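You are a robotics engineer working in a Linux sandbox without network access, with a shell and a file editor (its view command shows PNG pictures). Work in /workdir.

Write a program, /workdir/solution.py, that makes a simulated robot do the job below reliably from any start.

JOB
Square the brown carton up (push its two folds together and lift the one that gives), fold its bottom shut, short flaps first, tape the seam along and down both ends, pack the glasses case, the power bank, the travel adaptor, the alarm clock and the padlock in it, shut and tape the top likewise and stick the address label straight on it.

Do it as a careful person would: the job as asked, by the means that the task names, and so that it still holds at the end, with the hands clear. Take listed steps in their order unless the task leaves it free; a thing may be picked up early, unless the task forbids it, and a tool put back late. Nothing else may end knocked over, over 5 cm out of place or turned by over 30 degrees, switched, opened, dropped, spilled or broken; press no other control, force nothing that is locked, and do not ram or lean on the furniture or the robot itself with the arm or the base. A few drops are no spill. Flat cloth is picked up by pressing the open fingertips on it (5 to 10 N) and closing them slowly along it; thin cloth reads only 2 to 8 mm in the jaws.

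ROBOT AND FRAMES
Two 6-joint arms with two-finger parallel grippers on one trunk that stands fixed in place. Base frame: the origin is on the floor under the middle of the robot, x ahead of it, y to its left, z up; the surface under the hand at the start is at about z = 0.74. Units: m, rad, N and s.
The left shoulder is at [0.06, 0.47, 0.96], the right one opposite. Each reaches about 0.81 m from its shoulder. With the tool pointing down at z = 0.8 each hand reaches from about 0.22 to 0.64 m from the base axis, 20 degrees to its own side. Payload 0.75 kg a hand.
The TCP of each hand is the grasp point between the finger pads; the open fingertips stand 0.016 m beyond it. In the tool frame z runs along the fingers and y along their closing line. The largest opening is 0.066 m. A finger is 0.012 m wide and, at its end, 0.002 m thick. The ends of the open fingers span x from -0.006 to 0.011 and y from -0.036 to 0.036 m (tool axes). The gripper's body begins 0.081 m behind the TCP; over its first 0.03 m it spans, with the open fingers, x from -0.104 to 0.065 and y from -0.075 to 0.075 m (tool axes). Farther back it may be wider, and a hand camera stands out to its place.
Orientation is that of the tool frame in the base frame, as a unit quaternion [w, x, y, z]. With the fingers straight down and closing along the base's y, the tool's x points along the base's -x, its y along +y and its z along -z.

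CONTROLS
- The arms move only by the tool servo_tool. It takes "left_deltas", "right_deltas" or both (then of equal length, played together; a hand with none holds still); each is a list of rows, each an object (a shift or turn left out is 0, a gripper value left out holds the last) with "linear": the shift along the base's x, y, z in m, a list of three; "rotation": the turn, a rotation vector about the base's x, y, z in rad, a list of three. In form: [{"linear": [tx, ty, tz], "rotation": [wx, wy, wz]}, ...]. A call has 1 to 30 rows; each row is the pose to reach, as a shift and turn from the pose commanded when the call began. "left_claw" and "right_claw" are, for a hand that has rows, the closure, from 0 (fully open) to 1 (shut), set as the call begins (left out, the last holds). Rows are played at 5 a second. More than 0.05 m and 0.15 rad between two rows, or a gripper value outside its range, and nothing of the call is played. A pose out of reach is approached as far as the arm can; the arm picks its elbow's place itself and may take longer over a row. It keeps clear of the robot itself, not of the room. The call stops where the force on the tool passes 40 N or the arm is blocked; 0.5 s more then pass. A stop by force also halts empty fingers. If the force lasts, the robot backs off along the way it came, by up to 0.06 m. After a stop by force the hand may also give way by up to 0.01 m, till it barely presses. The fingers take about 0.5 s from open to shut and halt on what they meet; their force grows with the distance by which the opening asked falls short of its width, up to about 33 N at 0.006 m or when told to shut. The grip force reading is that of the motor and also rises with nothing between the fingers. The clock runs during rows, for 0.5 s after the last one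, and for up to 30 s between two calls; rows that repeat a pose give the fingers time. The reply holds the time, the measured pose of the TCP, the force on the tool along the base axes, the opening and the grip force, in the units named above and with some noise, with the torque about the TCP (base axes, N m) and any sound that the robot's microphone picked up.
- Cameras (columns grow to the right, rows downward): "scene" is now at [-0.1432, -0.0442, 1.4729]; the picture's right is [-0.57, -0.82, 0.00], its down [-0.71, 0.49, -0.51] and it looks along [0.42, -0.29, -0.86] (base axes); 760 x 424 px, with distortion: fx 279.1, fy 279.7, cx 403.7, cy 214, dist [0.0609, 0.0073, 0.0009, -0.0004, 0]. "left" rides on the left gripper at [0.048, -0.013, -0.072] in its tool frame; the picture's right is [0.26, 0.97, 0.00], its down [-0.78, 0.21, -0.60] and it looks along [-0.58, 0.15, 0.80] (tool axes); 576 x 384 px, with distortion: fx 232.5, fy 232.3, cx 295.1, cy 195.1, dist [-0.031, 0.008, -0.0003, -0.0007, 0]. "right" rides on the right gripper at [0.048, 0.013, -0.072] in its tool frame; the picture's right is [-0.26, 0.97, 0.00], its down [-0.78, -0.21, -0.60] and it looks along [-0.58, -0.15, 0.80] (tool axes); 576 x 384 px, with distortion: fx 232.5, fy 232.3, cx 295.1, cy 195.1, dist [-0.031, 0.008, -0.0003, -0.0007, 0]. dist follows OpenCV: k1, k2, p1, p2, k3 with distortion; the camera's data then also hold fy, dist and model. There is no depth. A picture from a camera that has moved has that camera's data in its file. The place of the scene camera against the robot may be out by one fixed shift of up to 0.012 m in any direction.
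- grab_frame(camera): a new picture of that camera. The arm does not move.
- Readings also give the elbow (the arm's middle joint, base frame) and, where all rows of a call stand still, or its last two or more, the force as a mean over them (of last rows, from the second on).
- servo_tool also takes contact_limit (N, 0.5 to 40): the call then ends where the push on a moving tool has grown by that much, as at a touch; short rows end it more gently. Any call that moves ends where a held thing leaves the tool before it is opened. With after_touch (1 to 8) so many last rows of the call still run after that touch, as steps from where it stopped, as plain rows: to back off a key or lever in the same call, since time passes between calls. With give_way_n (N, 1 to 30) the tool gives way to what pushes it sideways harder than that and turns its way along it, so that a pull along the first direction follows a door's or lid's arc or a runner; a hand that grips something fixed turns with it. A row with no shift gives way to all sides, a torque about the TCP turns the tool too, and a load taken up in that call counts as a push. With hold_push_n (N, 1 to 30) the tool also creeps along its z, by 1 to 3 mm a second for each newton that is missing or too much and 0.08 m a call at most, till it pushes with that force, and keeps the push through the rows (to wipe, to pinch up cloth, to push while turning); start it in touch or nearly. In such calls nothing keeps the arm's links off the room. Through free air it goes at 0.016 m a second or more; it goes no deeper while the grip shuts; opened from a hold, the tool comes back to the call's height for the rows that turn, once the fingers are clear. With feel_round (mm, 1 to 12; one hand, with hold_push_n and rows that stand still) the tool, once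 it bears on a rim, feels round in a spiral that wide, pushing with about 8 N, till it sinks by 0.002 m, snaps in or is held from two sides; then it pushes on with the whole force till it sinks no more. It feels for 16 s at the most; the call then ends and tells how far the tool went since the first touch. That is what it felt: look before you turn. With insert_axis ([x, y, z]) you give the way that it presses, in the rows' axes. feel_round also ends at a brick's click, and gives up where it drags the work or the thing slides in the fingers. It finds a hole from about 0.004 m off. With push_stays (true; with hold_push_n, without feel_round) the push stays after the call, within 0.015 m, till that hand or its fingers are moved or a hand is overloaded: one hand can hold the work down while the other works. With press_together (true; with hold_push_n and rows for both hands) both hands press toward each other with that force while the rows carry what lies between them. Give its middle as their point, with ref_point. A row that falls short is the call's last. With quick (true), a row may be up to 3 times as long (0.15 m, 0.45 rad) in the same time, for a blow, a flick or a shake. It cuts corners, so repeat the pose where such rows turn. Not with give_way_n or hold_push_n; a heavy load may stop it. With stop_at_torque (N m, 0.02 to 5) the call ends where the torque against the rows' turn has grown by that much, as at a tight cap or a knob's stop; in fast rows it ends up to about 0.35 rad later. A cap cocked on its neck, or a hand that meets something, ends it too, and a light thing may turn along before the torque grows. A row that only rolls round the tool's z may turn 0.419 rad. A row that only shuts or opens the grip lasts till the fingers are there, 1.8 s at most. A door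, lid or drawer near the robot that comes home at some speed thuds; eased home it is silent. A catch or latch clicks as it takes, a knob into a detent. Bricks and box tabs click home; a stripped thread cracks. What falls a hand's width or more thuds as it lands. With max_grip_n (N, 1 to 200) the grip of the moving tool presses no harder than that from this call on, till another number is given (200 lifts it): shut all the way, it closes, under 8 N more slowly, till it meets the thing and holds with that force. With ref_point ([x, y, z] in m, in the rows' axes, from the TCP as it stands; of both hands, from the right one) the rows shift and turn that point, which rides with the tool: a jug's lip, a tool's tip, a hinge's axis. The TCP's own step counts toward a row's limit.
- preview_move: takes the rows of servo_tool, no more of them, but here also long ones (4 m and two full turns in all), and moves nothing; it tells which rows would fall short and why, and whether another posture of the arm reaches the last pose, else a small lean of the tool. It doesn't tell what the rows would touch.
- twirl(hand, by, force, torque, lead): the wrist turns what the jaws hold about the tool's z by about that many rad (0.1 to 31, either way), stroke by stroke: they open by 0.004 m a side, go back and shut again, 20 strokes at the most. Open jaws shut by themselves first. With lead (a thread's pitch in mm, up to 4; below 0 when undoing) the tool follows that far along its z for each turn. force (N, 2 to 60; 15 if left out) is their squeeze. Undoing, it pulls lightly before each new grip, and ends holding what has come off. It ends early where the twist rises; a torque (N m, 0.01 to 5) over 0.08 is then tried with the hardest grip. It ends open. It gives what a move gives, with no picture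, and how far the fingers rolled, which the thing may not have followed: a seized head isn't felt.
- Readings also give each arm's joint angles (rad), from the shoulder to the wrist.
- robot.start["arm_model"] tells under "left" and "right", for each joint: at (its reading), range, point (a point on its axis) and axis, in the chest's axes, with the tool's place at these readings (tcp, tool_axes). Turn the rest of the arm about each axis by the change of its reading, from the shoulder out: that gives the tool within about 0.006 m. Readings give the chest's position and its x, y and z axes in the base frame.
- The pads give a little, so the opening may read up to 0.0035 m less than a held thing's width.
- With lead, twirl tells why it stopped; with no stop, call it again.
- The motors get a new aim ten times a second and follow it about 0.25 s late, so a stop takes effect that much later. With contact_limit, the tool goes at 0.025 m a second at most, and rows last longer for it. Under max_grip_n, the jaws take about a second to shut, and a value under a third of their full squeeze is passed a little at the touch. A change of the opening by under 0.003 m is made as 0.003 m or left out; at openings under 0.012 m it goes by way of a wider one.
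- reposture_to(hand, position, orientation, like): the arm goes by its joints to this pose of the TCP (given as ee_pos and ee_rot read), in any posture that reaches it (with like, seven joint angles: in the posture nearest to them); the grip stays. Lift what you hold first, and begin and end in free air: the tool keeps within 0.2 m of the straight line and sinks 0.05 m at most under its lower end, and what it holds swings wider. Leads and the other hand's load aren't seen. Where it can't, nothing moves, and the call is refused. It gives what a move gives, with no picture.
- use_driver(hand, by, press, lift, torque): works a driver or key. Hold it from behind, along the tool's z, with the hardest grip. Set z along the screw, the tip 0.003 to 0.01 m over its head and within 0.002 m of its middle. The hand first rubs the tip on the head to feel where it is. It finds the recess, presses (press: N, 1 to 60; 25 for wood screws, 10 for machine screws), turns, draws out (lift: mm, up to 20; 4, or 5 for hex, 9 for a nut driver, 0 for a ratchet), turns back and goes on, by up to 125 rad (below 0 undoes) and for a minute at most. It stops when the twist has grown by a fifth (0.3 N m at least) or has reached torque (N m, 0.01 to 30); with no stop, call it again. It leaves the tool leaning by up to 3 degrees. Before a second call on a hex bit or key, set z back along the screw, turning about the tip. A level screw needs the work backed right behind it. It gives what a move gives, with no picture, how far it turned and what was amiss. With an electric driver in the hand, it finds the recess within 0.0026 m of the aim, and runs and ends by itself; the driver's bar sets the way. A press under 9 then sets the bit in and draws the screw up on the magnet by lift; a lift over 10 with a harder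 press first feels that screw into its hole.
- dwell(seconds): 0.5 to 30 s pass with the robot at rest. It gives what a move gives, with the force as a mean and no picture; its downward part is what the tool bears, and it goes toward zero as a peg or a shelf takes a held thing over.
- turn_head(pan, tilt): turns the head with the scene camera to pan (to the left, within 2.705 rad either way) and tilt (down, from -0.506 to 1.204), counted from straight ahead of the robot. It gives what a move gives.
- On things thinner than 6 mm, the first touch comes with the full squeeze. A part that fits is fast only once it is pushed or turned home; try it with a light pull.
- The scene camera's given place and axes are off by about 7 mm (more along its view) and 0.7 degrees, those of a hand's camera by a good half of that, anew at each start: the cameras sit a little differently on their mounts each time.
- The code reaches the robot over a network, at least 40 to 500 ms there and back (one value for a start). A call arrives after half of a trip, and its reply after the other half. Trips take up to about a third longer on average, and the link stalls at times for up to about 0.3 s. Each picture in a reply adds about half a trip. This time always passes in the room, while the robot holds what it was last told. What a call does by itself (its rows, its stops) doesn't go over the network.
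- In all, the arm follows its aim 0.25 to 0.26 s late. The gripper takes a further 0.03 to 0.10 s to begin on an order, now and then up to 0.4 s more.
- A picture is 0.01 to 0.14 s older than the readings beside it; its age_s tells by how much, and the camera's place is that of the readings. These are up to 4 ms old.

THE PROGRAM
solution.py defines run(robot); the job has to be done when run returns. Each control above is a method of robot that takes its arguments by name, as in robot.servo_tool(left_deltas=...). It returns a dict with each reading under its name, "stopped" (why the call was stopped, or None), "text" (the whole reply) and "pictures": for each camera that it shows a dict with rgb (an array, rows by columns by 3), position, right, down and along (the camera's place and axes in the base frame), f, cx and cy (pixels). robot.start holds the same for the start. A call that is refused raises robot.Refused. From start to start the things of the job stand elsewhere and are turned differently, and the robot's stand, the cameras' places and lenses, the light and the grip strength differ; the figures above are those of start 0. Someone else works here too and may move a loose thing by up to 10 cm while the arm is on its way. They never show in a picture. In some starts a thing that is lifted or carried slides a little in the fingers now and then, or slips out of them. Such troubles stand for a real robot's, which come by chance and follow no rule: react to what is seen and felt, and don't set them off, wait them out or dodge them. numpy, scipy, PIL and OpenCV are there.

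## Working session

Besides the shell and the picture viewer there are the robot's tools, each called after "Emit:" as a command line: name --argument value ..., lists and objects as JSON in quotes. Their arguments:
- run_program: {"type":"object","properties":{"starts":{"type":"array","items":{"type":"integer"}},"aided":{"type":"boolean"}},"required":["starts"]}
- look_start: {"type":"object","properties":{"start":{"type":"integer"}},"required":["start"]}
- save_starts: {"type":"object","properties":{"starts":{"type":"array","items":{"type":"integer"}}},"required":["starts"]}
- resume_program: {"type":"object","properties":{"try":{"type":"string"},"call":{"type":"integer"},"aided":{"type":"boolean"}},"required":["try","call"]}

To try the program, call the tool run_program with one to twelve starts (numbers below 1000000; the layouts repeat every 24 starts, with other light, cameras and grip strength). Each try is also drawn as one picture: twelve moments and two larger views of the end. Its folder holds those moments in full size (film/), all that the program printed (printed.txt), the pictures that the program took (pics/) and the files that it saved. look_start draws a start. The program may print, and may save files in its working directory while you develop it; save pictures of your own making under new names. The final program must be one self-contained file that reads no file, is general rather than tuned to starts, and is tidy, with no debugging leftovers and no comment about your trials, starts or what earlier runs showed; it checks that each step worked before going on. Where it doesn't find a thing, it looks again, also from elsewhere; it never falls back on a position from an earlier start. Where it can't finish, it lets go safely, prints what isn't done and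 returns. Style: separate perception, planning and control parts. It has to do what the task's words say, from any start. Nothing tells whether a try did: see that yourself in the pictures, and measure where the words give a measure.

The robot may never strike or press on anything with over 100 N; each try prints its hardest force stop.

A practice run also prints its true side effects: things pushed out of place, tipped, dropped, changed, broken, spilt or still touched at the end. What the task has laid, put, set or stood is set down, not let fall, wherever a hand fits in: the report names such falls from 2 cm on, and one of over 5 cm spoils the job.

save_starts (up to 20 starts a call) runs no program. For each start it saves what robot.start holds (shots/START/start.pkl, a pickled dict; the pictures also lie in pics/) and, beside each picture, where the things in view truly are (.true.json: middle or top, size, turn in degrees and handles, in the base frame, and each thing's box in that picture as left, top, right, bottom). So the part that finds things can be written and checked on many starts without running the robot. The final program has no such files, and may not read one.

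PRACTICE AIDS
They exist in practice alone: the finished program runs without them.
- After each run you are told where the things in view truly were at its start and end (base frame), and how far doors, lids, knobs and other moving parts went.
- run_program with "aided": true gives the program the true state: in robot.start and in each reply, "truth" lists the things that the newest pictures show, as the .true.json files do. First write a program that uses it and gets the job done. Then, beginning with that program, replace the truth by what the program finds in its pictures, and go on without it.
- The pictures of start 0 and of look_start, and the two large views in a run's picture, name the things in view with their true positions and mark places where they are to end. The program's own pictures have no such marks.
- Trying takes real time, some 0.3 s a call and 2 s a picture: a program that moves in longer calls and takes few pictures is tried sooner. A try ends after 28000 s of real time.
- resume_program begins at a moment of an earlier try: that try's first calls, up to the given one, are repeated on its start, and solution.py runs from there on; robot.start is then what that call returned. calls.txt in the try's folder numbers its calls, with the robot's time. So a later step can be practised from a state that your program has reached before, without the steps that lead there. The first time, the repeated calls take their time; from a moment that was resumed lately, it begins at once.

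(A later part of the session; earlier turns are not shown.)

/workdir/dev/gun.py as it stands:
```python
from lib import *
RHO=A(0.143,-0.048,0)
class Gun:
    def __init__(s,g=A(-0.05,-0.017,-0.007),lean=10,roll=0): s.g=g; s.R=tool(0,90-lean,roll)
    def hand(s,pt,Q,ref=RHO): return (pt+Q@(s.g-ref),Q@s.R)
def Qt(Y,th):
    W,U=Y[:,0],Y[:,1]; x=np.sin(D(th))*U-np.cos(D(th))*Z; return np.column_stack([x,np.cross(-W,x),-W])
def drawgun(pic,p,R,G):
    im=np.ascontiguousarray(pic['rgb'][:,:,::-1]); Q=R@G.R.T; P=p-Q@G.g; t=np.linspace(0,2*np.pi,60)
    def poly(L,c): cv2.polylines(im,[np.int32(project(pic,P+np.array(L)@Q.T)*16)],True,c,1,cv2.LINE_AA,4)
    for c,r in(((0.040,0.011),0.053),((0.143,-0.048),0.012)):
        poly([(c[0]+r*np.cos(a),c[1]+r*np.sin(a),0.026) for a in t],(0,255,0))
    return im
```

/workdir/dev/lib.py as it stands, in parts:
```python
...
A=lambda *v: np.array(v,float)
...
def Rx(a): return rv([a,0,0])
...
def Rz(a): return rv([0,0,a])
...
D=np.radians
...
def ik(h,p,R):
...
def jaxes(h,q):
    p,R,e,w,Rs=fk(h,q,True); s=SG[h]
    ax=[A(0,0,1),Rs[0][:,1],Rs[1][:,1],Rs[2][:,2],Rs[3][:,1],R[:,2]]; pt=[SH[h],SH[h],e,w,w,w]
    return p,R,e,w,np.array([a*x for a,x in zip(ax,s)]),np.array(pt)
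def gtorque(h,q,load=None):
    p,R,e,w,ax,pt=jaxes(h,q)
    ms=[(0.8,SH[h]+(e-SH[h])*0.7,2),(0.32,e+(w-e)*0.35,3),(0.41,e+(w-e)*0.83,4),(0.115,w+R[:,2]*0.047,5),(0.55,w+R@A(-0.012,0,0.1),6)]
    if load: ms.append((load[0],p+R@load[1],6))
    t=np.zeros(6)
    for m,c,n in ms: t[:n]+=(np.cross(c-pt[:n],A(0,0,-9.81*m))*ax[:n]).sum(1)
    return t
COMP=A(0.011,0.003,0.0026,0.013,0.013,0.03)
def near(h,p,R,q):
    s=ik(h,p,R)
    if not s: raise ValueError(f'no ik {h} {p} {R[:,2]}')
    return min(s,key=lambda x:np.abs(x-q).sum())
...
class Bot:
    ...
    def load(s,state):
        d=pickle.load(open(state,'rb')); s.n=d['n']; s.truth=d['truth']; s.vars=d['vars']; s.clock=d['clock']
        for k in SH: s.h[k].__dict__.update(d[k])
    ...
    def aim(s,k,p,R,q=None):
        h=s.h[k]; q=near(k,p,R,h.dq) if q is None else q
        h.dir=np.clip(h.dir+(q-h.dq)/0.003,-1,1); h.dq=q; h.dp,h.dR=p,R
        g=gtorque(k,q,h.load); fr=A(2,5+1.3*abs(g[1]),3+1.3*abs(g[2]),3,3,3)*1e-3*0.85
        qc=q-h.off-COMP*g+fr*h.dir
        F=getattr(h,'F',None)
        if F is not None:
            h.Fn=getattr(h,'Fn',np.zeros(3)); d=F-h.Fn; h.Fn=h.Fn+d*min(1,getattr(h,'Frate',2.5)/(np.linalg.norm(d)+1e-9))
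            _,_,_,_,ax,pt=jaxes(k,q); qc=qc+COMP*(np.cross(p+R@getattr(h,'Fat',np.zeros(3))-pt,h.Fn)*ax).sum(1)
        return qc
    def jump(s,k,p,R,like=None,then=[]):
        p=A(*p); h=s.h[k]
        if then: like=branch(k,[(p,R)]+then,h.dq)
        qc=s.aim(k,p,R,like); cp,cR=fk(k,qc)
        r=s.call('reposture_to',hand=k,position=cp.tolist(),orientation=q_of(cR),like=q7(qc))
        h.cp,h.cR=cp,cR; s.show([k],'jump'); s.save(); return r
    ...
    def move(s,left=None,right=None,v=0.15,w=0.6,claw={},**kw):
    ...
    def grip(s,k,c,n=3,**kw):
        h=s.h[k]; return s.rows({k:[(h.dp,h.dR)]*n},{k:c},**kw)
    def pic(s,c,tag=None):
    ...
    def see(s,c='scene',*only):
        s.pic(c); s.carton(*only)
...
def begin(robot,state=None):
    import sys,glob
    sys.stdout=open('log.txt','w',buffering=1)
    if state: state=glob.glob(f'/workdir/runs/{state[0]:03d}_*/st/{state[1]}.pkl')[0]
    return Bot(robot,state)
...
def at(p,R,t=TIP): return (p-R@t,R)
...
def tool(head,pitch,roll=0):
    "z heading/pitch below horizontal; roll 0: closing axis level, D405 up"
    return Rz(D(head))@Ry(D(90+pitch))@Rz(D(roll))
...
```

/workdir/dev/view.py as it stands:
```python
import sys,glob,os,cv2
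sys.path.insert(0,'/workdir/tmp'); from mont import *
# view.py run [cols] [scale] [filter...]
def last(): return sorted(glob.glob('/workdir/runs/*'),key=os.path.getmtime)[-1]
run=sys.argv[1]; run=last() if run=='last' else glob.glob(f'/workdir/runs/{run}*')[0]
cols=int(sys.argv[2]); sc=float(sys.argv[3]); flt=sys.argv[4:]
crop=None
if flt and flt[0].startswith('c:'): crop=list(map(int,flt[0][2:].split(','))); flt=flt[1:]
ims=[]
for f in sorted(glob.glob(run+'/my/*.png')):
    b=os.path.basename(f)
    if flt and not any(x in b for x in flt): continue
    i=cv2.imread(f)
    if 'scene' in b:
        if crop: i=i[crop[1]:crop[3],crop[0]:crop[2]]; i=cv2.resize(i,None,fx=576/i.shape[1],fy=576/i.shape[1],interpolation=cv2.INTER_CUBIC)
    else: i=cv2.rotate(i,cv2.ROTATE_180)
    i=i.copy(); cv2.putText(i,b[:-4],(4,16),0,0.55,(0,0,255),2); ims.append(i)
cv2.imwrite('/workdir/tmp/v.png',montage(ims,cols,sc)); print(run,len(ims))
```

View /workdir/tmp/v.png

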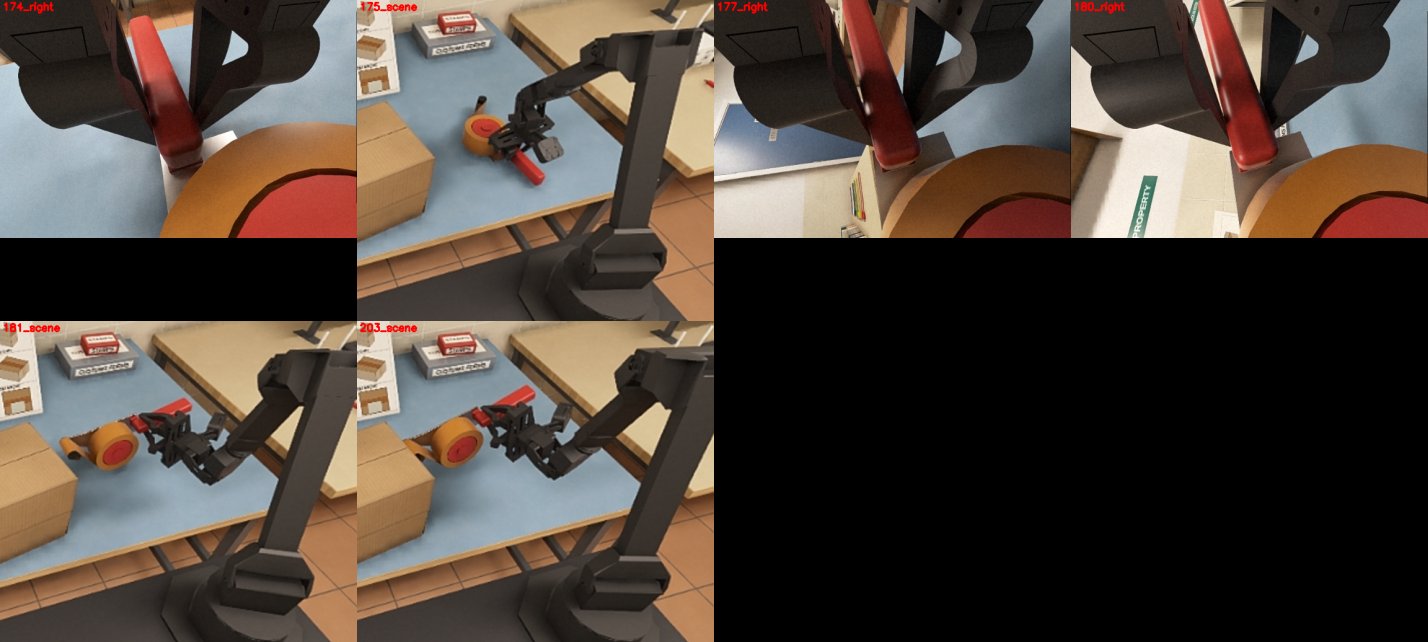

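```bash
cd /workdir; cat > solution.py <<'E'
import sys; sys.path.insert(0,'/workdir/dev')
from steps import *
def run(robot):
    b=begin(robot,(57,203)); HL,HR=b.h['left'],b.h['right']
    G=Gun(lean=3,roll=180)
    c=A(0.445,-0.1767,0.9363); Y=Rz(D(10)); W,U=Y[:,0],Y[:,1]
    def T(u,z,th): return G.hand(c+U*u+Z*z,Qt(Y,th))
    HR.F=U*7; b.move(right=T(-0.1405,0,55),v=0.04)
    HR.F=(U-Z)*5; b.move(right=T(-0.137,0.0085,40),v=0.04)
    HR.F=U*1-Z*7; b.move(right=[T(-0.1285,0.012,25),T(-0.11,0.012,15)],v=0.04); b.see('scene','gun')
    for u in (-0.097,-0.084,-0.071): b.move(right=T(u,0.012,15),v=0.04)
    b.move(right=T(-0.02,0.012,15),v=0.015); b.see('scene','gun'); b.pic('left')
    for th in (30,45,55,65,75): b.move(right=T(-0.02,0.012,th),v=0.08)
    HR.F=Z*0; b.move(right=T(-0.02,0.06,75),v=0.04); b.see('scene','gun')
    b.move(right=[T(-0.2,0.06,60),T(-0.3,0.0,0),T(-0.47,0.0,-80)],v=0.12); b.pic('right'); b.see()
E
BOX="dict(centre=[0.347,-0.194,0.886],yaw=-80)" dev/dry
```

```text
dry ok
```

Emit:
resume_program --try "057_start14" --call 203 --aided true

```text
start 14: the program ran to its end; ended at 352 s after 20 calls; force stops 0; side effects: post carton back bottom is still touched; post carton front bottom is still touched; post gun is still touched; picture: runs/058_start14/film.png
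truly, at the start (base frame, m): brown carton middle [0.497, -0.145, 0.742], turned -90.0 degrees; glasses case middle [0.437, 0.213, 0.757], turned -2.0 degrees; brown carton inside top [0.455, -0.145, 0.841], turned -90.0 degrees; power bank middle [0.427, 0.128, 0.751], turned 3.0 degrees; travel adaptor middle [0.559, 0.03, 0.759], turned -88.0 degrees; alarm clock middle [0.487, 0.043, 0.752], turned -95.0 degrees; padlock middle [0.41, 0.307, 0.749], turned -45.0 degrees; address label middle [0.63, 0.168, 0.815], turned -90.0 degrees; brown carton left bottom flap middle [0.403, -0.117, 0.749], turned to 0.0 degrees (shut 90.0, open 0.0); brown carton front bottom flap middle [0.399, -0.145, 0.742], turned to 0.0 degrees (shut 90.0, open 0.0); label feeder middle [0.648, 0.168, 0.777], turned -90.0 degrees; brown carton left wall middle [0.497, -0.117, 0.749], turned to 2.0 degrees (shut 90.0, open 0.0); brown carton back bottom flap middle [0.399, -0.34, 0.752], turned to 0.0 degrees (shut 90.0, open 0.0); brown carton right bottom flap middle [0.403, -0.368, 0.745], turned to -0.0 degrees (shut 90.0, open 0.0)
truly, at the end (base frame, m): brown carton middle [0.343, -0.104, 0.886], turned -80.0 degrees; glasses case middle [0.437, 0.213, 0.757], turned -2.0 degrees; brown carton inside top [0.441, -0.088, 0.929], turned -80.0 degrees; power bank middle [0.432, 0.134, 0.751], turned 4.0 degrees; travel adaptor middle [0.545, 0.079, 0.759], turned -137.0 degrees; alarm clock middle [0.5, 0.343, 0.752], turned -95.0 degrees; padlock middle [0.41, 0.307, 0.749], turned -45.0 degrees; address label middle [0.63, 0.168, 0.815], turned -90.0 degrees; brown carton front bottom flap middle [0.392, -0.096, 0.941], turned to 82.7 degrees (shut 90.0, open 0.0); brown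 carton back bottom flap middle [0.492, -0.085, 0.939], turned to 85.1 degrees (shut 90.0, open 0.0); brown carton left bottom flap middle [0.427, -0.015, 0.931], turned to 89.6 degrees (shut 90.0, open 0.0); red tape gun middle [0.509, -0.518, 1.02], turned -75.0 degrees; brown carton right bottom flap middle [0.457, -0.167, 0.931], turned to 89.7 degrees (shut 90.0, open 0.0); brown carton back wall middle [0.54, -0.077, 0.886], turned to 92.0 degrees (shut 90.0, open 0.0); brown carton left wall middle [0.421, 0.034, 0.886], turned to 88.0 degrees (shut 90.0, open 0.0); brown carton right wall middle [0.463, -0.216, 0.886], turned to 88.0 degrees (shut 90.0, open 0.0)
truly, parts that move: brown carton left bottom flap turns from 90 (shut) to 0 (open) degrees: 0 at the start, 0 to 90 on the way, 89.6 at the end; brown carton front bottom flap turns from 90 (shut) to 0 (open) degrees: 0 at the start, 0 to 90.2 on the way, 82.7 at the end; brown carton left wall turns from 90 (shut) to 0 (open) degrees: 2 at the start, 2 to 89.9 on the way, 88 at the end; brown carton back bottom flap turns from 90 (shut) to 0 (open) degrees: 0 at the start, 0 to 90.2 on the way, 85.1 at the end; brown carton right bottom flap turns from 90 (shut) to 0 (open) degrees: -0 at the start, -0 to 90 on the way, 89.7 at the end; brown carton back wall turns from 90 (shut) to 0 (open) degrees: 90.1 at the start, 90.1 to 92 on the way, 92 at the end; brown carton left top flap turns from 90 (shut) to 0 (open) degrees: -0 at the start, -0 to -0 on the way, -0 at the end; brown carton front top flap turns from 90 (shut) to 0 (open) degrees: 3.8 at the start, 3.8 to 3.8 on the way, 3.8 at the end
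```

```bash
cd /workdir; dev/log 50 | cut -c1-200 | sed 's/back=90.1 backB=90.2 frontB=90.2 left=89.9 leftB=90 rightB=90//' | grep -v '\] l p'; python3 dev/view.py last 3 0.75 c:370,60,620,280
```

```text
/workdir/runs/058_start14/
[204 t=318.4] r p=[0.507 -0.478 1.021] err=[0. 9. -0.5] rerr=[-1. -0.5 1.5] f=[2.6 -3.2 -13.4] op=0.0223 g=20.9
 >> heard: rip, rip
[205 t=320.9] r p=[0.501 -0.447 1.065] err=[-0.7 9.3 -8.] rerr=[-1.5 0.7 1.5] f=[3.2 -2.1 -12.] op=0.0223 g=21.3
[206 t=324.5] r p=[0.487 -0.368 1.114] err=[2.5 -5.4 -12.3] rerr=[-4.5 1.2 -0.1] f=[2.7 -0.3 -11.5] op=0.0223 g=21.5
 T  | carton [0.348, -0.194, 0.886] yaw -80.0 tilt 90; gun [0.483, -0.382, 1.063] yaw 77.0 tilt 93
[208 t=326.2] r p=[0.486 -0.357 1.116] err=[2.9 -7.3 -10.5] rerr=[-4.5 0.8 -0.4] f=[-6.8 -6.9 -4.3] op=0.0232 g=21.1
[209 t=327.4] r p=[0.484 -0.345 1.115] err=[3.2 -7.9 -11.4] rerr=[-4.9 0.9 -0.7] f=[-7.1 -8.4 -4.] op=0.0242 g=21.0
[210 t=328.6] r p=[0.482 -0.334 1.116] err=[3.6 -9.6 -10.5] rerr=[-5.2 0.8 -0.7] f=[-5.7 -8.5 -4.2] op=0.0251 g=21.9
[211 t=332.9] r p=[0.478 -0.294 1.117] err=[8.6 -19.8 -10.] rerr=[-7.9 0.1 -2.3] f=[-5.1 -14.4 -5.2] op=0.0288 g=21.3
 T  | carton [0.348, -0.194, 0.886] yaw -80.0 tilt 90; gun [0.476, -0.328, 1.069] yaw -73.0 tilt 91
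[214 t=335.5] r p=[0.482 -0.331 1.09] err=[5.2 -14.2 -10.2] rerr=[-11.1 -0.4 -1.] f=[6.1 -2.7 -2.5] op=0.0295 g=20.9
 >> heard: rip
[215 t=337.1] r p=[0.486 -0.369 1.052] err=[3.3 -18.2 -11.] rerr=[-12.7 -0.7 -1.4] f=[0.9 -6.4 2.1] op=0.031 g=20.8
[216 t=338.6] r p=[0.488 -0.388 1.021] err=[1.9 -19.7 -12.4] rerr=[-19.9 0.2 -2.2] f=[2.8 -2.9 -13.6] op=0.0295 g=21.3 STOP stopped in row 3 (right hand): the arm was blocked; the commanded pose is no
 >> heard: snap
 >> stopped in row 3 (right hand): the arm was blocked; the commanded pose is now the measured one
[217 t=340.4] r p=[0.49 -0.389 1.012] err=[2. -8.4 10.7] rerr=[-7.1 -2.7 -2.5] f=[0.5 -5.8 1.8] op=0.0295 g=21.4
[218 t=341.9] r p=[0.49 -0.395 0.981] err=[0.5 -8.2 12.3] rerr=[-5.7 -2.3 -3.1] f=[2.3 -4.6 3.9] op=0.0295 g=21.2
[219 t=344.1] r p=[0.493 -0.396 1.034] err=[3.5 -9.3 17.4] rerr=[-3.4 -3.1 -3.6] f=[2.5 -4.5 -15.6] op=0.0295 g=20.8
 >> heard: rip
 T back=92 backB=86.1 frontB=86.1 left=88 leftB=89.7 right=88 rightB=89.7 | carton [0.344, -0.104, 0.886] yaw -80.0 tilt 90; gun [0.487, -0.367, 0.983] yaw 90.0 tilt 97
[221 t=351.0] r p=[0.502 -0.449 1.022] err=[0.5 7.7 21.4] rerr=[3.9 2.4 2.7] f=[0.9 -0.4 2.6] op=0.022 g=21.0
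 >> heard: snap
 T back=92 backB=85.2 frontB=82.7 left=88 leftB=89.6 right=88 rightB=89.7 | carton [0.343, -0.104, 0.886] yaw -80.0 tilt 90
/workdir/runs/058_start14 6
```

View /workdir/tmp/v.png

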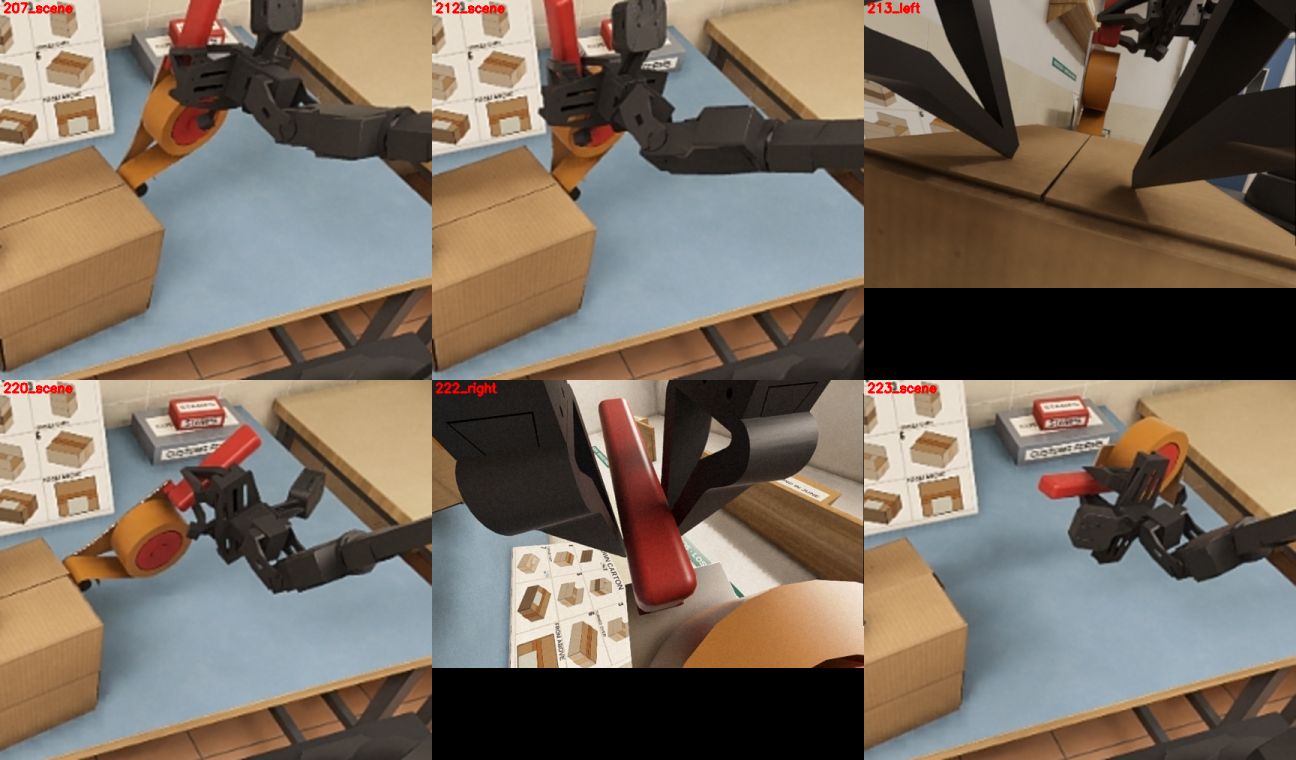

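```bash
cd /workdir; cat > tmp/comp.py <<'E'
import sys,glob; sys.path.insert(0,'dev')
from lib import *
for k in('right','left'):
  X=[];
  for r in range(30,59):
    for d in glob.glob(f'runs/{r:03d}_*'):
      if r in (53,54,55,58): continue
      prev=None
      for f in sorted(glob.glob(d+'/st/*.pkl'),key=lambda s:int(s.split('/')[-1][:-4])):
        h=pickle.load(open(f,'rb'))[k]
        if prev is not None and np.allclose(prev,h['cp']): continue
        prev=h['cp']
        if np.allclose(h['cp'],h['rp']): break
        try: qc=near(k,h['cp'],h['cR'],h['q'])
        except: continue
        q=h['q']
        if abs(q[4])<0.3 or np.abs(qc-q).max()>0.3: continue
        p,R,e,w,ax,pt=jaxes(k,q); tau=(np.cross(p-pt,h['f'])*ax).sum(1)+ax@h['t']
        X.append((q-qc,tau,gtorque(k,q),h['dir']))
  X=np.array(X); print(k,len(X))
  for j in range(6):
    M=np.c_[X[:,1,j],X[:,2,j],np.ones(len(X))]; y=X[:,0,j]; w=np.ones(len(X),bool)
    for it in range(4):
        c=np.linalg.lstsq(M[w],y[w],rcond=None)[0]; e=y-M@c; w=np.abs(e)<3*1.48*np.median(np.abs(e))+1e-4
    print(j+1,'per Nm read %.4f  per Nm grav %.4f  const %.4f  rms %.4f n=%d tau range %.2f %.2f'%(*c,e[w].std(),w.sum(),X[:,1,j].min(),X[:,1,j].max()))
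E
python3 tmp/comp.py
```

```text
right 240
1 per Nm read 0.0097  per Nm grav 0.0000  const -0.0033  rms 0.0115 n=235 tau range -7.25 2.85
2 per Nm read 0.0047  per Nm grav 0.0022  const -0.0004  rms 0.0067 n=229 tau range -13.65 6.48
3 per Nm read 0.0033  per Nm grav 0.0049  const -0.0081  rms 0.0045 n=233 tau range -9.45 4.92
4 per Nm read 0.0074  per Nm grav 0.0059  const -0.0014  rms 0.0064 n=230 tau range -2.52 1.71
5 per Nm read -0.0001  per Nm grav 0.0108  const 0.0009  rms 0.0057 n=232 tau range -3.58 3.45
6 per Nm read 0.0778  per Nm grav 0.0291  const -0.0019  rms 0.0074 n=228 tau range -0.97 0.32
left 234
1 per Nm read 0.0071  per Nm grav 0.0000  const -0.0048  rms 0.0118 n=232 tau range -9.69 3.26
2 per Nm read 0.0040  per Nm grav -0.0007  const 0.0216  rms 0.0091 n=231 tau range -19.71 6.52
3 per Nm read 0.0032  per Nm grav 0.0047  const -0.0078  rms 0.0061 n=234 tau range -13.80 4.63
4 per Nm read 0.0062  per Nm grav 0.0087  const 0.0005  rms 0.0069 n=233 tau range -1.27 2.61
5 per Nm read -0.0000  per Nm grav -0.0024  const 0.0021  rms 0.0068 n=233 tau range -4.97 4.45
6 per Nm read 0.0425  per Nm grav 0.0618  const -0.0015  rms 0.0073 n=229 tau range -0.21 0.90
```

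```bash
cd /workdir; cat > tmp/comp2.py <<'E'
import sys,glob; sys.path.insert(0,'dev')
from lib import *
np.set_printoptions(precision=2)
k='right'
for r,a,z in ((50,188,208),(57,176,202),(58,204,211)):
      d=glob.glob(f'runs/{r:03d}_*')[0]; prev=None
      for n in range(a,z+1):
        h=pickle.load(open(f'{d}/st/{n}.pkl','rb'))[k]
        if prev is not None and np.allclose(prev,h['cp'],atol=2e-4): continue
        prev=h['cp']; qc=near(k,h['cp'],h['cR'],h['q']); q=h['q']
        p,R,e,w,ax,pt=jaxes(k,q); tau=(np.cross(p-pt,h['f'])*ax).sum(1)+ax@h['t']
        print(r,n,((q-qc)*1000).round(0),tau,gtorque(k,q,h['load'])-gtorque(k,q))
E
python3 tmp/comp2.py | sed 's/  */ /g'
```

```text
50 188 [ 1. 10. 9. -3. -6. 17.] [ 0.43 -0.49 -0.63 0.03 0.02 0.18] [ 0. 1.56 1.53 0.19 -0.64 0.1 ]
50 190 [-14. 6. 24. 1. -13. -18.] [-1.49 0.65 3.27 0.31 -0.53 -0.31] [ 0. 1.55 1.52 0.23 -0.61 0.1 ]
50 192 [-13. 31. 23. -1. -3. -14.] [-0.06 5.16 4.06 0.2 -1.54 -0.23] [ 0. 1.56 1.55 0.24 -0.59 0.1 ]
50 194 [-17. 27. 21. 1. -9. -29.] [-0.09 5.04 4.18 0.22 -1.53 -0.24] [ 0. 1.56 1.55 0.24 -0.59 0.11]
50 196 [-15. 30. 25. -21. -3. -8.] [-0.45 5.51 4.64 0.2 -1.42 -0.36] [ 0. 1.56 1.58 0.25 -0.56 0.11]
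50 198 [-18. 30. 24. -4. -1. -29.] [-1.18 4.9 4.73 0.22 -1.33 -0.45] [ 0. 1.55 1.58 0.25 -0.56 0.11]
50 200 [-16. 30. 26. -9. 4. -24.] [-0.34 4.97 4.16 0.05 -1.12 -0.44] [ 0. 1.55 1.6 0.26 -0.52 0.11]
50 202 [-21. 30. 23. -11. -1. -34.] [-0.15 4.48 4.46 0.15 -1.16 -0.38] [ 0. 1.55 1.61 0.26 -0.52 0.11]
50 204 [-21. 30. 28. -33. 5. -12.] [-0.71 5.43 4.92 0.12 -1. -0.5 ] [ 0. 1.55 1.63 0.27 -0.47 0.11]
50 206 [-22. 29. 26. -3. -2. -31.] [-1.33 4.42 3.88 0.11 -0.54 -0.5 ] [ 0. 1.55 1.62 0.31 -0.37 0.12]
50 207 [-14. 27. 21. -4. -2. 1.] [-0.39 4.1 3.61 0.31 -0.62 -0.2 ] [ 0. 1.55 1.63 0.32 -0.32 0.12]
50 208 [-25. 3. 22. -4. -8. -33.] [-1.89 0.25 2.78 0.3 0.64 -0.36] [ 0. 1.54 1.58 0.42 -0.27 0.14]
57 176 [ -0. 10. 9. 11. 12. -25.] [-1.48 0.43 2.02 1.1 -0.7 -0.21] [ 0. 0.88 0.4 0.18 0.31 -0.15]
57 179 [ 0. 10. 13. 1. 9. -31.] [ 0.59 -1.02 0.98 -0.62 -0.44 -0.31] [ 0. 1.41 0.69 -0.21 0.69 -0.26]
57 182 [ -2. 6. 1. -8. 19. -18.] [-0.67 -0.26 -0.56 0.26 0.3 -0.29] [ 0. 1.4 0.62 -0.13 0.71 -0.26]
57 184 [-11. 32. -1. -4. 15. -23.] [-1.69 5.23 1.34 0.62 2.94 -0.26] [ 0. 1.4 0.63 -0.11 0.71 -0.26]
57 186 [-10. 40. -3. 2. 3. -40.] [-1.55 6.48 1.74 0.58 3.22 -0.34] [ 0. 1.41 0.67 -0.13 0.71 -0.26]
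57 188 [-15. 38. -0. 10. 3. -41.] [-1.5 6.23 1.73 0.62 3.09 -0.35] [ 0. 1.41 0.67 -0.13 0.71 -0.26]
57 190 [-17. 35. 0. 7. 7. -51.] [-2.02 6.16 1.59 0.74 3.16 -0.47] [ 0. 1.41 0.71 -0.16 0.7 -0.26]
57 192 [-22. 33. 2. 12. 10. -48.] [-2.21 6.04 1.81 0.76 3.04 -0.45] [ 0. 1.41 0.71 -0.16 0.7 -0.26]
57 194 [-22. 37. -3. 9. 9. -49.] [-2.19 6.38 1.48 0.74 3.26 -0.46] [ 0. 1.41 0.76 -0.18 0.7 -0.26]
57 196 [-29. 34. -1. 12. 11. -50.] [-2.83 6.13 1.12 1.07 3.26 -0.48] [ 0. 1.41 0.76 -0.18 0.7 -0.26]
57 198 [-29. 35. -2. 9. 8. -54.] [-2.49 6.35 1.29 0.85 3.29 -0.54] [ 0. 1.41 0.81 -0.21 0.7 -0.26]
57 200 [-34. 33. -2. 17. 12. -54.] [-3.68 6.22 1.1 1.27 3.31 -0.52] [ 0. 1.41 0.81 -0.21 0.7 -0.26]
57 202 [-36. 31. 1. 8. 8. -64.] [-3.36 6.45 1.4 0.87 3.42 -0.65] [ 0. 1.41 0.85 -0.24 0.69 -0.25]
58 204 [-19. 32. 17. -2. 6. -38.] [-1.36 5.6 3.73 -0.47 2.53 -0.38] [ 0. 1.46 1.2 -0.32 0.65 -0.19]
58 205 [ -7. 31. 22. -5. 2. -20.] [-0.88 5.28 4.08 -0.55 2.14 -0.25] [ 0. 1.5 1.44 -0.28 0.62 -0.12]
58 206 [-26. 27. 21. -19. 14. -37.] [-0.51 5.2 4.75 -0.21 1.89 -0.46] [0. 1.56 1.66 0.06 0.68 0.03]
58 208 [-29. 5. 19. -10. 17. -48.] [-1.9 0.72 3.51 -0.08 0.81 -0.6 ] [0. 1.56 1.66 0.1 0.66 0.03]
58 209 [-29. 7. 20. 5. 14. -65.] [-2.36 0.57 3.67 -0.01 0.6 -0.71] [0. 1.57 1.65 0.13 0.64 0.03]
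58 210 [-35. 4. 21. -4. 18. -64.] [-2.63 0.89 3.67 0.12 0.44 -0.72] [0. 1.57 1.65 0.16 0.62 0.03]
58 211 [ -57. 5. 25. 6. 6. -116.] [-4.89 0.91 4.73 0.46 -0.81 -1.23] [0. 1.59 1.6 0.29 0.53 0.04]
```

```bash
cd /workdir
python3 - <<'E'
s=open('dev/lib.py').read()
s=s.replace("COMP=A(0.011,0.003,0.0026,0.013,0.013,0.03)","SAG=A(0.011,0.003,0.0026,0.013,0.013,0.03); COMP=A(0.011,0.0038,0.0044,0.013,0.013,0.096)")
s=s.replace("qc=q-h.off-COMP*g+fr*h.dir","g0=gtorque(k,q); qc=q-h.off-SAG*g0-COMP*(g-g0)+fr*h.dir")
open('dev/lib.py','w').write(s)
E
cat >> dev/steps.py <<'E'
def gunpick(b,P,yaw):
    HR=b.h['right']; Q=Rz(D(yaw)); G=Gun(lean=0,roll=180); O=np.zeros(3)
    p,R=G.hand(P,Q@Rx(D(-7)),O); p=G.hand(P,Q,O)[0]
    q=[q for q in ik('right',p+Z*0.07,R) if q[4]<0][0]
    b.jump('right',p+Z*0.14,R,like=near('right',p+Z*0.14,R,q))
    b.move(right=(p+Z*0.05,R),claw={'right':0}); b.move(right=(p,R),v=0.05); b.grip('right',1,6,max_grip_n=200)
    pv=A(0.04,0.057,-0.026); pw=P+Q@pv-Z*0.002
    HR.load=(0.1,G.R.T@(A(0.03,0,0)-G.g))
    b.move(right=[G.hand(pw,Q@Rx(-D(a)),pv) for a in (15,30,45,60,75)],w=0.4)
    HR.load=(0.37,G.R.T@(A(0.03,0,0)-G.g)); b.move(right=(HR.dp+Z*0.1,None),v=0.1); b.pic('right'); b.see('scene','gun')
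    return G
def tape(b,G,c,w,N=7,th0=70,th1=-62):
    HL,HR=b.h['left'],b.h['right']; Y=Rz(D(w)); W,U=Y[:,0],Y[:,1]; RH=G.R.T@(RHO-G.g); HR.Fat=RH; off=np.zeros(3)
    def T(u,z,th): return G.hand(c+off+U*u+Z*z,Qt(Y,th))
    def where(): r=HR.p+HR.R@RH-c; print('      roller u,w,z',(A(r@U,r@W,r[2])*1000).round(0),'tz',round(HR.t@HR.R[:,2],2)); return r
    def go(u,z,th,F,v=0.04,L=None):
        HR.F=F
        if L is None: b.move(right=T(u,z,th),v=v)
        else: HL.F=L; b.move(right=T(u,z,th),left=(None,None),v=v)
        return where()
    p,R=T(-0.19,-0.055,th0); b.move(right=[(p-U*0.02,Rz(D(-45))@R),(p,R)],v=0.1,w=0.5); where(); b.see('scene','gun')
    go(-0.15,-0.055,th0,Z*0); go(-0.1405,-0.055,th0,U*N,0.01,-Z*20-U*3); r=go(-0.1405,-0.054,th0,U*N,0.002); off+=U*(r@U+0.1405)
    go(-0.1405,-0.005,55,U*N+Z*1.5); b.see('scene','gun')
    go(-0.139,0.008,45,U*N*0.8+Z*1.5); go(-0.13,0.014,35,U*3-Z*2,L=-Z*20); go(-0.12,0.012,25,U*1.5-Z*N); r=go(-0.09,0.012,10,U*1.5-Z*N); off+=Z*(r[2]-0.012); b.see('scene','gun'); b.pic('left')
    go(0.02,0.012,-15,U*1.5-Z*N); b.see('scene','gun'); b.pic('left')
    HL.F=Z*0; b.grip('left',0,8)
    p,R=at(c+U*0.10+W*0.072+Z*0.002,Y@tool(-122,35,0))
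    b.move(left=[(HL.dp+Z*0.025+U*0.01,None),(p+Z*0.02,R),(p,R)],claw={'left':0.5},v=0.06); HL.F=-Z*24; b.grip('left',0.5,10); b.see('scene','gun'); b.pic('left')
    go(0.12,0.012,-38,U*1.5-Z*N); go(0.134,0.011,-45,U*2-Z*N*0.8); go(0.142,0.002,-52,U*0-Z*3); go(0.1405,-0.008,-58,-U*N-Z*1.5,0.015,-Z*24+U*4); b.see('scene','gun')
    go(0.1405,-0.055,th1,-U*N-Z*1.5); b.see('scene','gun')
    for th in range(th1+10,-15,10):
        go(0.1405,-0.057,th,-U*3,0.06,-Z*24+U*2)
        if 'snap' in b.last['text']: break
    go(0.175,-0.05,th,Z*0,L=-Z*20); b.move(right=[T(0.175,0.06,-35),T(-0.1,0.08,0),T(-0.25,0.08,30)],v=0.12); HL.F=Z*0; b.grip('left',0.5,8)
    b.move(left=[(HL.dp+Z*0.04+U*0.03,None),(c+U*0.23+Z*0.06,Y@tool(-90,25,0))]); b.pic('left'); b.see('scene','gun')
E
cat > solution.py <<'E'
import sys; sys.path.insert(0,'/workdir/dev')
from steps import *
def run(robot):
    b=begin(robot,(44,197)); HL,HR=b.h['left'],b.h['right']
    G=gunpick(b,A(0.511,-0.57,0.769),5)
    t=b.truth.get('red tape gun',{'yaw':5}); x=HR.R@G.R.T[:,0]; dl=np.degrees(np.arctan2(x[1],x[0]))-t['yaw']; print('lean',dl)
    G=Gun(lean=dl,roll=180)
    tape(b,G,A(0.4385,-0.1735,0.9363),23)
E
BOX="dict(centre=[0.347,-0.194,0.886],yaw=-80)" dev/dry
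```

```text
dry ok
```

Emit:
resume_program --try "044_start14" --call 197 --aided true

```text
start 14: the program ran to its end; ended at 371 s after 47 calls; force stops 1, the hardest at 40 N; side effects: post gun is still touched; picture: runs/059_start14/film.png
truly, at the start (base frame, m): brown carton middle [0.497, -0.145, 0.742], turned -90.0 degrees; glasses case middle [0.437, 0.213, 0.757], turned -2.0 degrees; brown carton inside top [0.455, -0.145, 0.841], turned -90.0 degrees; power bank middle [0.427, 0.128, 0.751], turned 3.0 degrees; travel adaptor middle [0.559, 0.03, 0.759], turned -88.0 degrees; alarm clock middle [0.487, 0.043, 0.752], turned -95.0 degrees; padlock middle [0.41, 0.307, 0.749], turned -45.0 degrees; address label middle [0.63, 0.168, 0.815], turned -90.0 degrees; brown carton left bottom flap middle [0.403, -0.117, 0.749], turned to 0.0 degrees (shut 90.0, open 0.0); brown carton front bottom flap middle [0.399, -0.145, 0.742], turned to 0.0 degrees (shut 90.0, open 0.0); label feeder middle [0.648, 0.168, 0.777], turned -90.0 degrees; brown carton left wall middle [0.497, -0.117, 0.749], turned to 2.0 degrees (shut 90.0, open 0.0); brown carton back bottom flap middle [0.399, -0.34, 0.752], turned to 0.0 degrees (shut 90.0, open 0.0); brown carton right bottom flap middle [0.403, -0.368, 0.745], turned to -0.0 degrees (shut 90.0, open 0.0)
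truly, at the end (base frame, m): brown carton middle [0.349, -0.207, 0.886], turned -69.0 degrees; glasses case middle [0.437, 0.213, 0.757], turned -2.0 degrees; brown carton inside top [0.441, -0.171, 0.929], turned -69.0 degrees; power bank middle [0.432, 0.134, 0.751], turned 4.0 degrees; travel adaptor middle [0.545, 0.079, 0.759], turned -137.0 degrees; alarm clock middle [0.5, 0.343, 0.752], turned -95.0 degrees; padlock middle [0.41, 0.307, 0.749], turned -45.0 degrees; address label middle [0.63, 0.168, 0.815], turned -90.0 degrees; red tape gun middle [0.579, -0.498, 1.077], turned 102.0 degrees; brown carton left wall middle [0.395, -0.053, 0.886], turned to 90.0 degrees (shut 90.0, open 0.0); brown carton left bottom flap middle [0.413, -0.099, 0.931], turned to 89.2 degrees (shut 90.0, open 0.0); brown carton left top flap middle [0.395, -0.053, 0.793], turned to -0.0 degrees (shut 90.0, open 0.0); brown carton front bottom flap middle [0.394, -0.19, 0.945], turned to 78.1 degrees (shut 90.0, open 0.0); brown carton back bottom flap middle [0.489, -0.152, 0.945], turned to 78.0 degrees (shut 90.0, open 0.0); brown carton back wall middle [0.534, -0.134, 0.886], turned to 90.0 degrees (shut 90.0, open 0.0); brown carton right bottom flap middle [0.47, -0.243, 0.931], turned to 89.2 degrees (shut 90.0, open 0.0)
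truly, parts that move: brown carton left bottom flap turns from 90 (shut) to 0 (open) degrees: 0 at the start, 0 to 97.4 on the way, 89.2 at the end; brown carton front bottom flap turns from 90 (shut) to 0 (open) degrees: 0 at the start, -0.2 to 90.3 on the way, 78.1 at the end; brown carton left wall turns from 90 (shut) to 0 (open) degrees: 2 at the start, 2 to 135 on the way, 90 at the end; brown carton back bottom flap turns from 90 (shut) to 0 (open) degrees: 0 at the start, 0 to 90.2 on the way, 78 at the end; brown carton right bottom flap turns from 90 (shut) to 0 (open) degrees: -0 at the start, -0 to 98 on the way, 89.2 at the end; brown carton left top flap turns from 90 (shut) to 0 (open) degrees: 0 at the start, 0 to 0 on the way, -0 at the end; brown carton front top flap turns from 90 (shut) to 0 (open) degrees: 0 at the start, -2.3 to 5 on the way, 0.1 at the end; brown carton back wall turns from 90 (shut) to 0 (open) degrees: 178 at the start, 45 to 178 on the way, 90 at the end
```

```bash
cd /workdir; dev/log 90 | cut -c1-170 | sed -E 's/back=[0-9.]+ //; s/left=[0-9.]+ //; s/(left|right)B=90 //g; s/ tilt 90//g' | grep -v '\] l p.*op=0.066' | sed -E 's/ g=[0-9.]+//'; python3 dev/view.py last 4 0.62 c:370,60,620,280
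```

```text
/workdir/runs/059_start14/
[198 t=281.7] jump r p=[0.463 -0.591 0.903] err=[-0. 0.5 0.8] rerr=[-0.2 -0.4 0.1] f=[-9.2 2.8 -0.9] op=0.066
[199 t=283.1] r p=[0.463 -0.592 0.814] err=[0.3 -1.2 1.9] rerr=[-0.2 0.1 -0.1] f=[0.4 0.2 4.3] op=0.066
[200 t=285.2] r p=[0.463 -0.592 0.763] err=[0.5 -0.8 1.4] rerr=[-0.1 0.1 -0.3] f=[1. -1.1 3.4] op=0.066
[201 t=287.6] r p=[0.463 -0.592 0.763] err=[0.4 -0.5 0.7] rerr=[-0.1 0.1 -0.1] f=[0.9 -0.5 4.8] op=0.0223
[202 t=291.4] r p=[0.455 -0.531 0.821] err=[-1.1 -12.8 3.4] rerr=[0.2 -0.9 -1.7] f=[-5.5 -5.5 6.3] op=0.022
 >> the right forearm leant on something, up to 10 N
[203 t=293.2] r p=[0.455 -0.518 0.918] err=[-1.2 0.4 0.7] rerr=[-0.1 -0.2 0.] f=[8.1 2.2 -10.6] op=0.022
 >> the right forearm leant on something, up to 10 N
 T backB=90.2 frontB=90.2 frontT=1.5 | carton [0.349, -0.207, 0.889] yaw -69.0; gun [0.505, -0.507, 0.903] yaw 1.0 tilt 70
lean 4.033082414572582
[206 t=299.2] r p=[0.594 -0.523 0.92] err=[-0.3 -0.2 1.5] rerr=[0. -0.4 -0.2] f=[-8. 3.3 0.6] op=0.022
 roller u,w,z [-190. 0. -54.] tz -0.3
 T backB=90.2 frontB=90.2 frontT=1.5 | carton [0.349, -0.207, 0.889] yaw -69.0; gun [0.568, -0.49, 0.885] yaw 113.0 tilt 86
[208 t=301.5] r p=[0.578 -0.484 0.918] err=[-0.1 1.4 0.2] rerr=[0. -0. 0.3] f=[9.2 -2.6 -14.1] op=0.022
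 roller u,w,z [-149. -0. -55.] tz -0.32
[209 t=303.4] r p=[0.573 -0.473 0.918] err=[-1.9 3.6 0.] rerr=[0.6 0. 0.6] f=[10.2 -7.8 -12.3] op=0.022
 roller u,w,z [-136. -2. -53.] tz -0.45
[210 t=304.8] r p=[0.573 -0.473 0.918] err=[-1.9 3.6 -0.8] rerr=[0.6 -0. 0.5] f=[10.5 -6.9 -12.2] op=0.022
 roller u,w,z [-136. -2. -53.] tz -0.45
[211 t=308.2] r p=[0.565 -0.449 1.017] err=[-2.1 9.1 -0.1] rerr=[3.1 0.6 1.4] f=[5.3 -4.8 -13.1] op=0.0229
 >> heard: rip
 roller u,w,z [-123. -2. 4.] tz -0.39
 T backB=90.2 frontB=90.2 frontT=2.3 | carton [0.348, -0.208, 0.886] yaw -69.0; gun [0.539, -0.435, 0.973] yaw 129.0 tilt 87
[213 t=310.7] r p=[0.557 -0.424 1.06] err=[-2.4 16.1 0.8] rerr=[4.9 1.7 2.] f=[4.3 -0.9 -11.6] op=0.0229
 roller u,w,z [-110. -1. 23.] tz -0.0
[214 t=312.7] r p=[0.545 -0.404 1.087] err=[-1.9 7.8 -3.7] rerr=[0.8 0.8 1.2] f=[12.4 -1.3 -6.9] op=0.0226
 roller u,w,z [-115. -2. 13.] tz -0.14
[215 t=314.8] r p=[0.534 -0.382 1.095] err=[0.9 -4.3 -15.2] rerr=[-5.2 -0.1 -0.] f=[11.8 -3.6 -7.2] op=0.0217
 roller u,w,z [-134. -7. -12.] tz -0.43
[216 t=317.7] r p=[0.506 -0.317 1.116] err=[2.5 -8.2 -17.4] rerr=[-5.1 0.8 -0.4] f=[4.9 -5.4 -11.2] op=0.0236
 roller u,w,z [-108. -9. -9.] tz -0.61
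 T backB=90.2 frontB=90.2 frontT=2.3 | carton [0.348, -0.208, 0.886] yaw -69.0; gun [0.499, -0.345, 1.068] yaw -137.0 tilt 82
[219 t=324.5] r p=[0.428 -0.128 1.119] err=[0.3 2.3 -2.2] rerr=[-1.4 -0.3 0.3] f=[-2.4 -6.9 2.3] op=0.0291
 roller u,w,z [21. 0. -11.] tz -0.6
 T backB=90.2 frontB=90.2 frontT=2.2 | carton [0.348, -0.208, 0.886] yaw -69.0; gun [0.435, -0.178, 1.09] yaw -73.0 tilt 85
[223 t=330.9] l p=[0.468 -0.043 0.954] err=[0.6 -0.2 3.1] rerr=[-0.3 -0.3 0.] f=[-0.1 1.2 2.8] op=0.0329
[224 t=333.7] l p=[0.468 -0.043 0.951] err=[0.1 -0.1 1.] rerr=[-0.6 -0.1 -0.3] f=[0. -0.8 27.7] op=0.0329
 T backB=90.2 frontB=90.2 frontT=3 | carton [0.347, -0.208, 0.886] yaw -69.0; gun [0.434, -0.177, 1.09] yaw -73.0 tilt 85
[227 t=339.9] r p=[0.356 0.033 1.092] err=[-3.3 2.3 -6.1] rerr=[2.2 2. 0.5] f=[-1.6 -11.5 -1.2] op=0.0267
 >> heard: snap
 roller u,w,z [136. -4. -20.] tz -0.27
[228 t=341.7] r p=[0.343 0.065 1.08] err=[-3.3 2.9 -4.1] rerr=[2.5 1.8 0.5] f=[-1.9 -11.9 -1.3] op=0.026
 roller u,w,z [151. -3. -20.] tz -0.18
[229 t=343.5] r p=[0.339 0.085 1.061] err=[3. -1.7 0.7] rerr=[-0.2 0.1 -0.2] f=[-1.7 -12.8 -0.2] op=0.0248
 roller u,w,z [143. 1. -18.] tz -0.15
[230 t=346.3] l p=[0.469 -0.041 0.951] err=[1.2 1.5 0.9] rerr=[-0.7 -0. -0.2] f=[3.9 -4.1 28.8] op=0.0329
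[230 t=346.3] r p=[0.353 0.084 1.039] err=[21.9 -14.2 3.3] rerr=[-6.1 -2.7 -2.9] f=[-1.7 -13.1 1.2] op=0.0232
 roller u,w,z [110. 7. -8.] tz -0.18
 T backB=90.2 frontB=90.2 | carton [0.347, -0.208, 0.886] yaw -69.0; gun [0.362, 0.021, 1.04] yaw -72.0
[232 t=349.2] r p=[0.346 0.095 0.985] err=[18.9 -11.5 7.1] rerr=[-9.4 -4.3 -2.3] f=[-1.7 -10.6 5.6] op=0.026
 >> heard: rip, rip
 roller u,w,z [109. 7. -39.] tz -0.95
 T backB=90.2 frontB=90.2 right=90 | carton [0.347, -0.208, 0.886] yaw -69.0; gun [0.356, 0.033, 1.003] yaw -72.0 tilt 89
[234 t=351.1] l p=[0.469 -0.041 0.951] err=[1.1 1.8 0.9] rerr=[-0.7 -0. -0.2] f=[4.2 -3.2 27.8] op=0.0329
[234 t=351.1] r p=[0.343 0.081 1.015] err=[6.5 -4.2 13.7] rerr=[-8.9 -5. -0.7] f=[1.2 13.9 -0.7] op=0.0264
 roller u,w,z [115. 5. -39.] tz -1.05
[235 t=352.6] l p=[0.468 -0.041 0.951] err=[1. 1.8 0.9] rerr=[-0.7 -0. -0.2] f=[3.7 -2.8 29.] op=0.0329
[235 t=352.6] r p=[0.352 0.056 1.039] err=[4.7 -4.3 16.6] rerr=[-9.5 -5.8 -0.2] f=[1.2 13. 0.2] op=0.0273
 roller u,w,z [110. 6. -38.] tz -1.1
[236 t=354.1] l p=[0.468 -0.041 0.951] err=[1. 1.8 0.8] rerr=[-0.7 -0. -0.2] f=[3.3 -2.5 27.5] op=0.0329
[236 t=354.1] r p=[0.363 0.029 1.058] err=[4.2 -3.8 19.6] rerr=[-10.7 -6.8 -0.1] f=[0.7 10.4 3.] op=0.0285
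 roller u,w,z [103. 8. -38.] tz -1.36
[237 t=355.5] l p=[0.468 -0.041 0.951] err=[0.9 1.8 0.8] rerr=[-0.7 -0. -0.2] f=[2.8 -2.1 27.9] op=0.0329
[237 t=355.5] r p=[0.373 0. 1.076] err=[2. -2.2 27.2] rerr=[-12.2 -8.6 0.4] f=[0.9 8.7 8.9] op=0.0295
 roller u,w,z [96. 11. -34.] tz -1.74
[238 t=357.3] l p=[0.468 -0.041 0.951] err=[0.9 1. 0.9] rerr=[-0.6 -0.3 -0.1] f=[4. -2.4 24.] op=0.0329
[238 t=357.3] r p=[0.362 0.032 1.079] err=[4.6 -2.5 23.6] rerr=[-8.1 -6.7 0.4] f=[0.3 -9.6 8.] op=0.0322
 roller u,w,z [142. 13. -37.] tz -1.84
[239 t=364.2] r p=[0.579 -0.49 1.151] err=[-1. -0.9 0.3] rerr=[-0.7 -0.1 -0.1] f=[-9.2 3.3 -6.5] op=0.0217
 >> heard: snap
[240 t=365.3] r p=[0.588 -0.512 1.147] err=[-1.3 -1.1 0.6] rerr=[-0.6 -0.1 -0.2] f=[-9.5 3.3 -5.3] op=0.0217
[241 t=367.8] l p=[0.468 -0.042 0.953] err=[0.5 0.2 2.2] rerr=[-0.3 0.4 0.1] f=[-15.6 10.9 0.6] op=0.0329
[242 t=370.1] l p=[0.347 0.037 0.998] err=[-2. -1.6 2.] rerr=[0.2 -0.3 -0.6] f=[8.3 -8.9 -3.7] op=0.0329
 T backB=78 frontB=78.1 leftB=89.2 rightB=89.2 | carton [0.349, -0.207, 0.886] yaw -69.0; gun [0.579, -0.498, 1.077] yaw 102.0 tilt 96
/workdir/runs/059_start14 14
```

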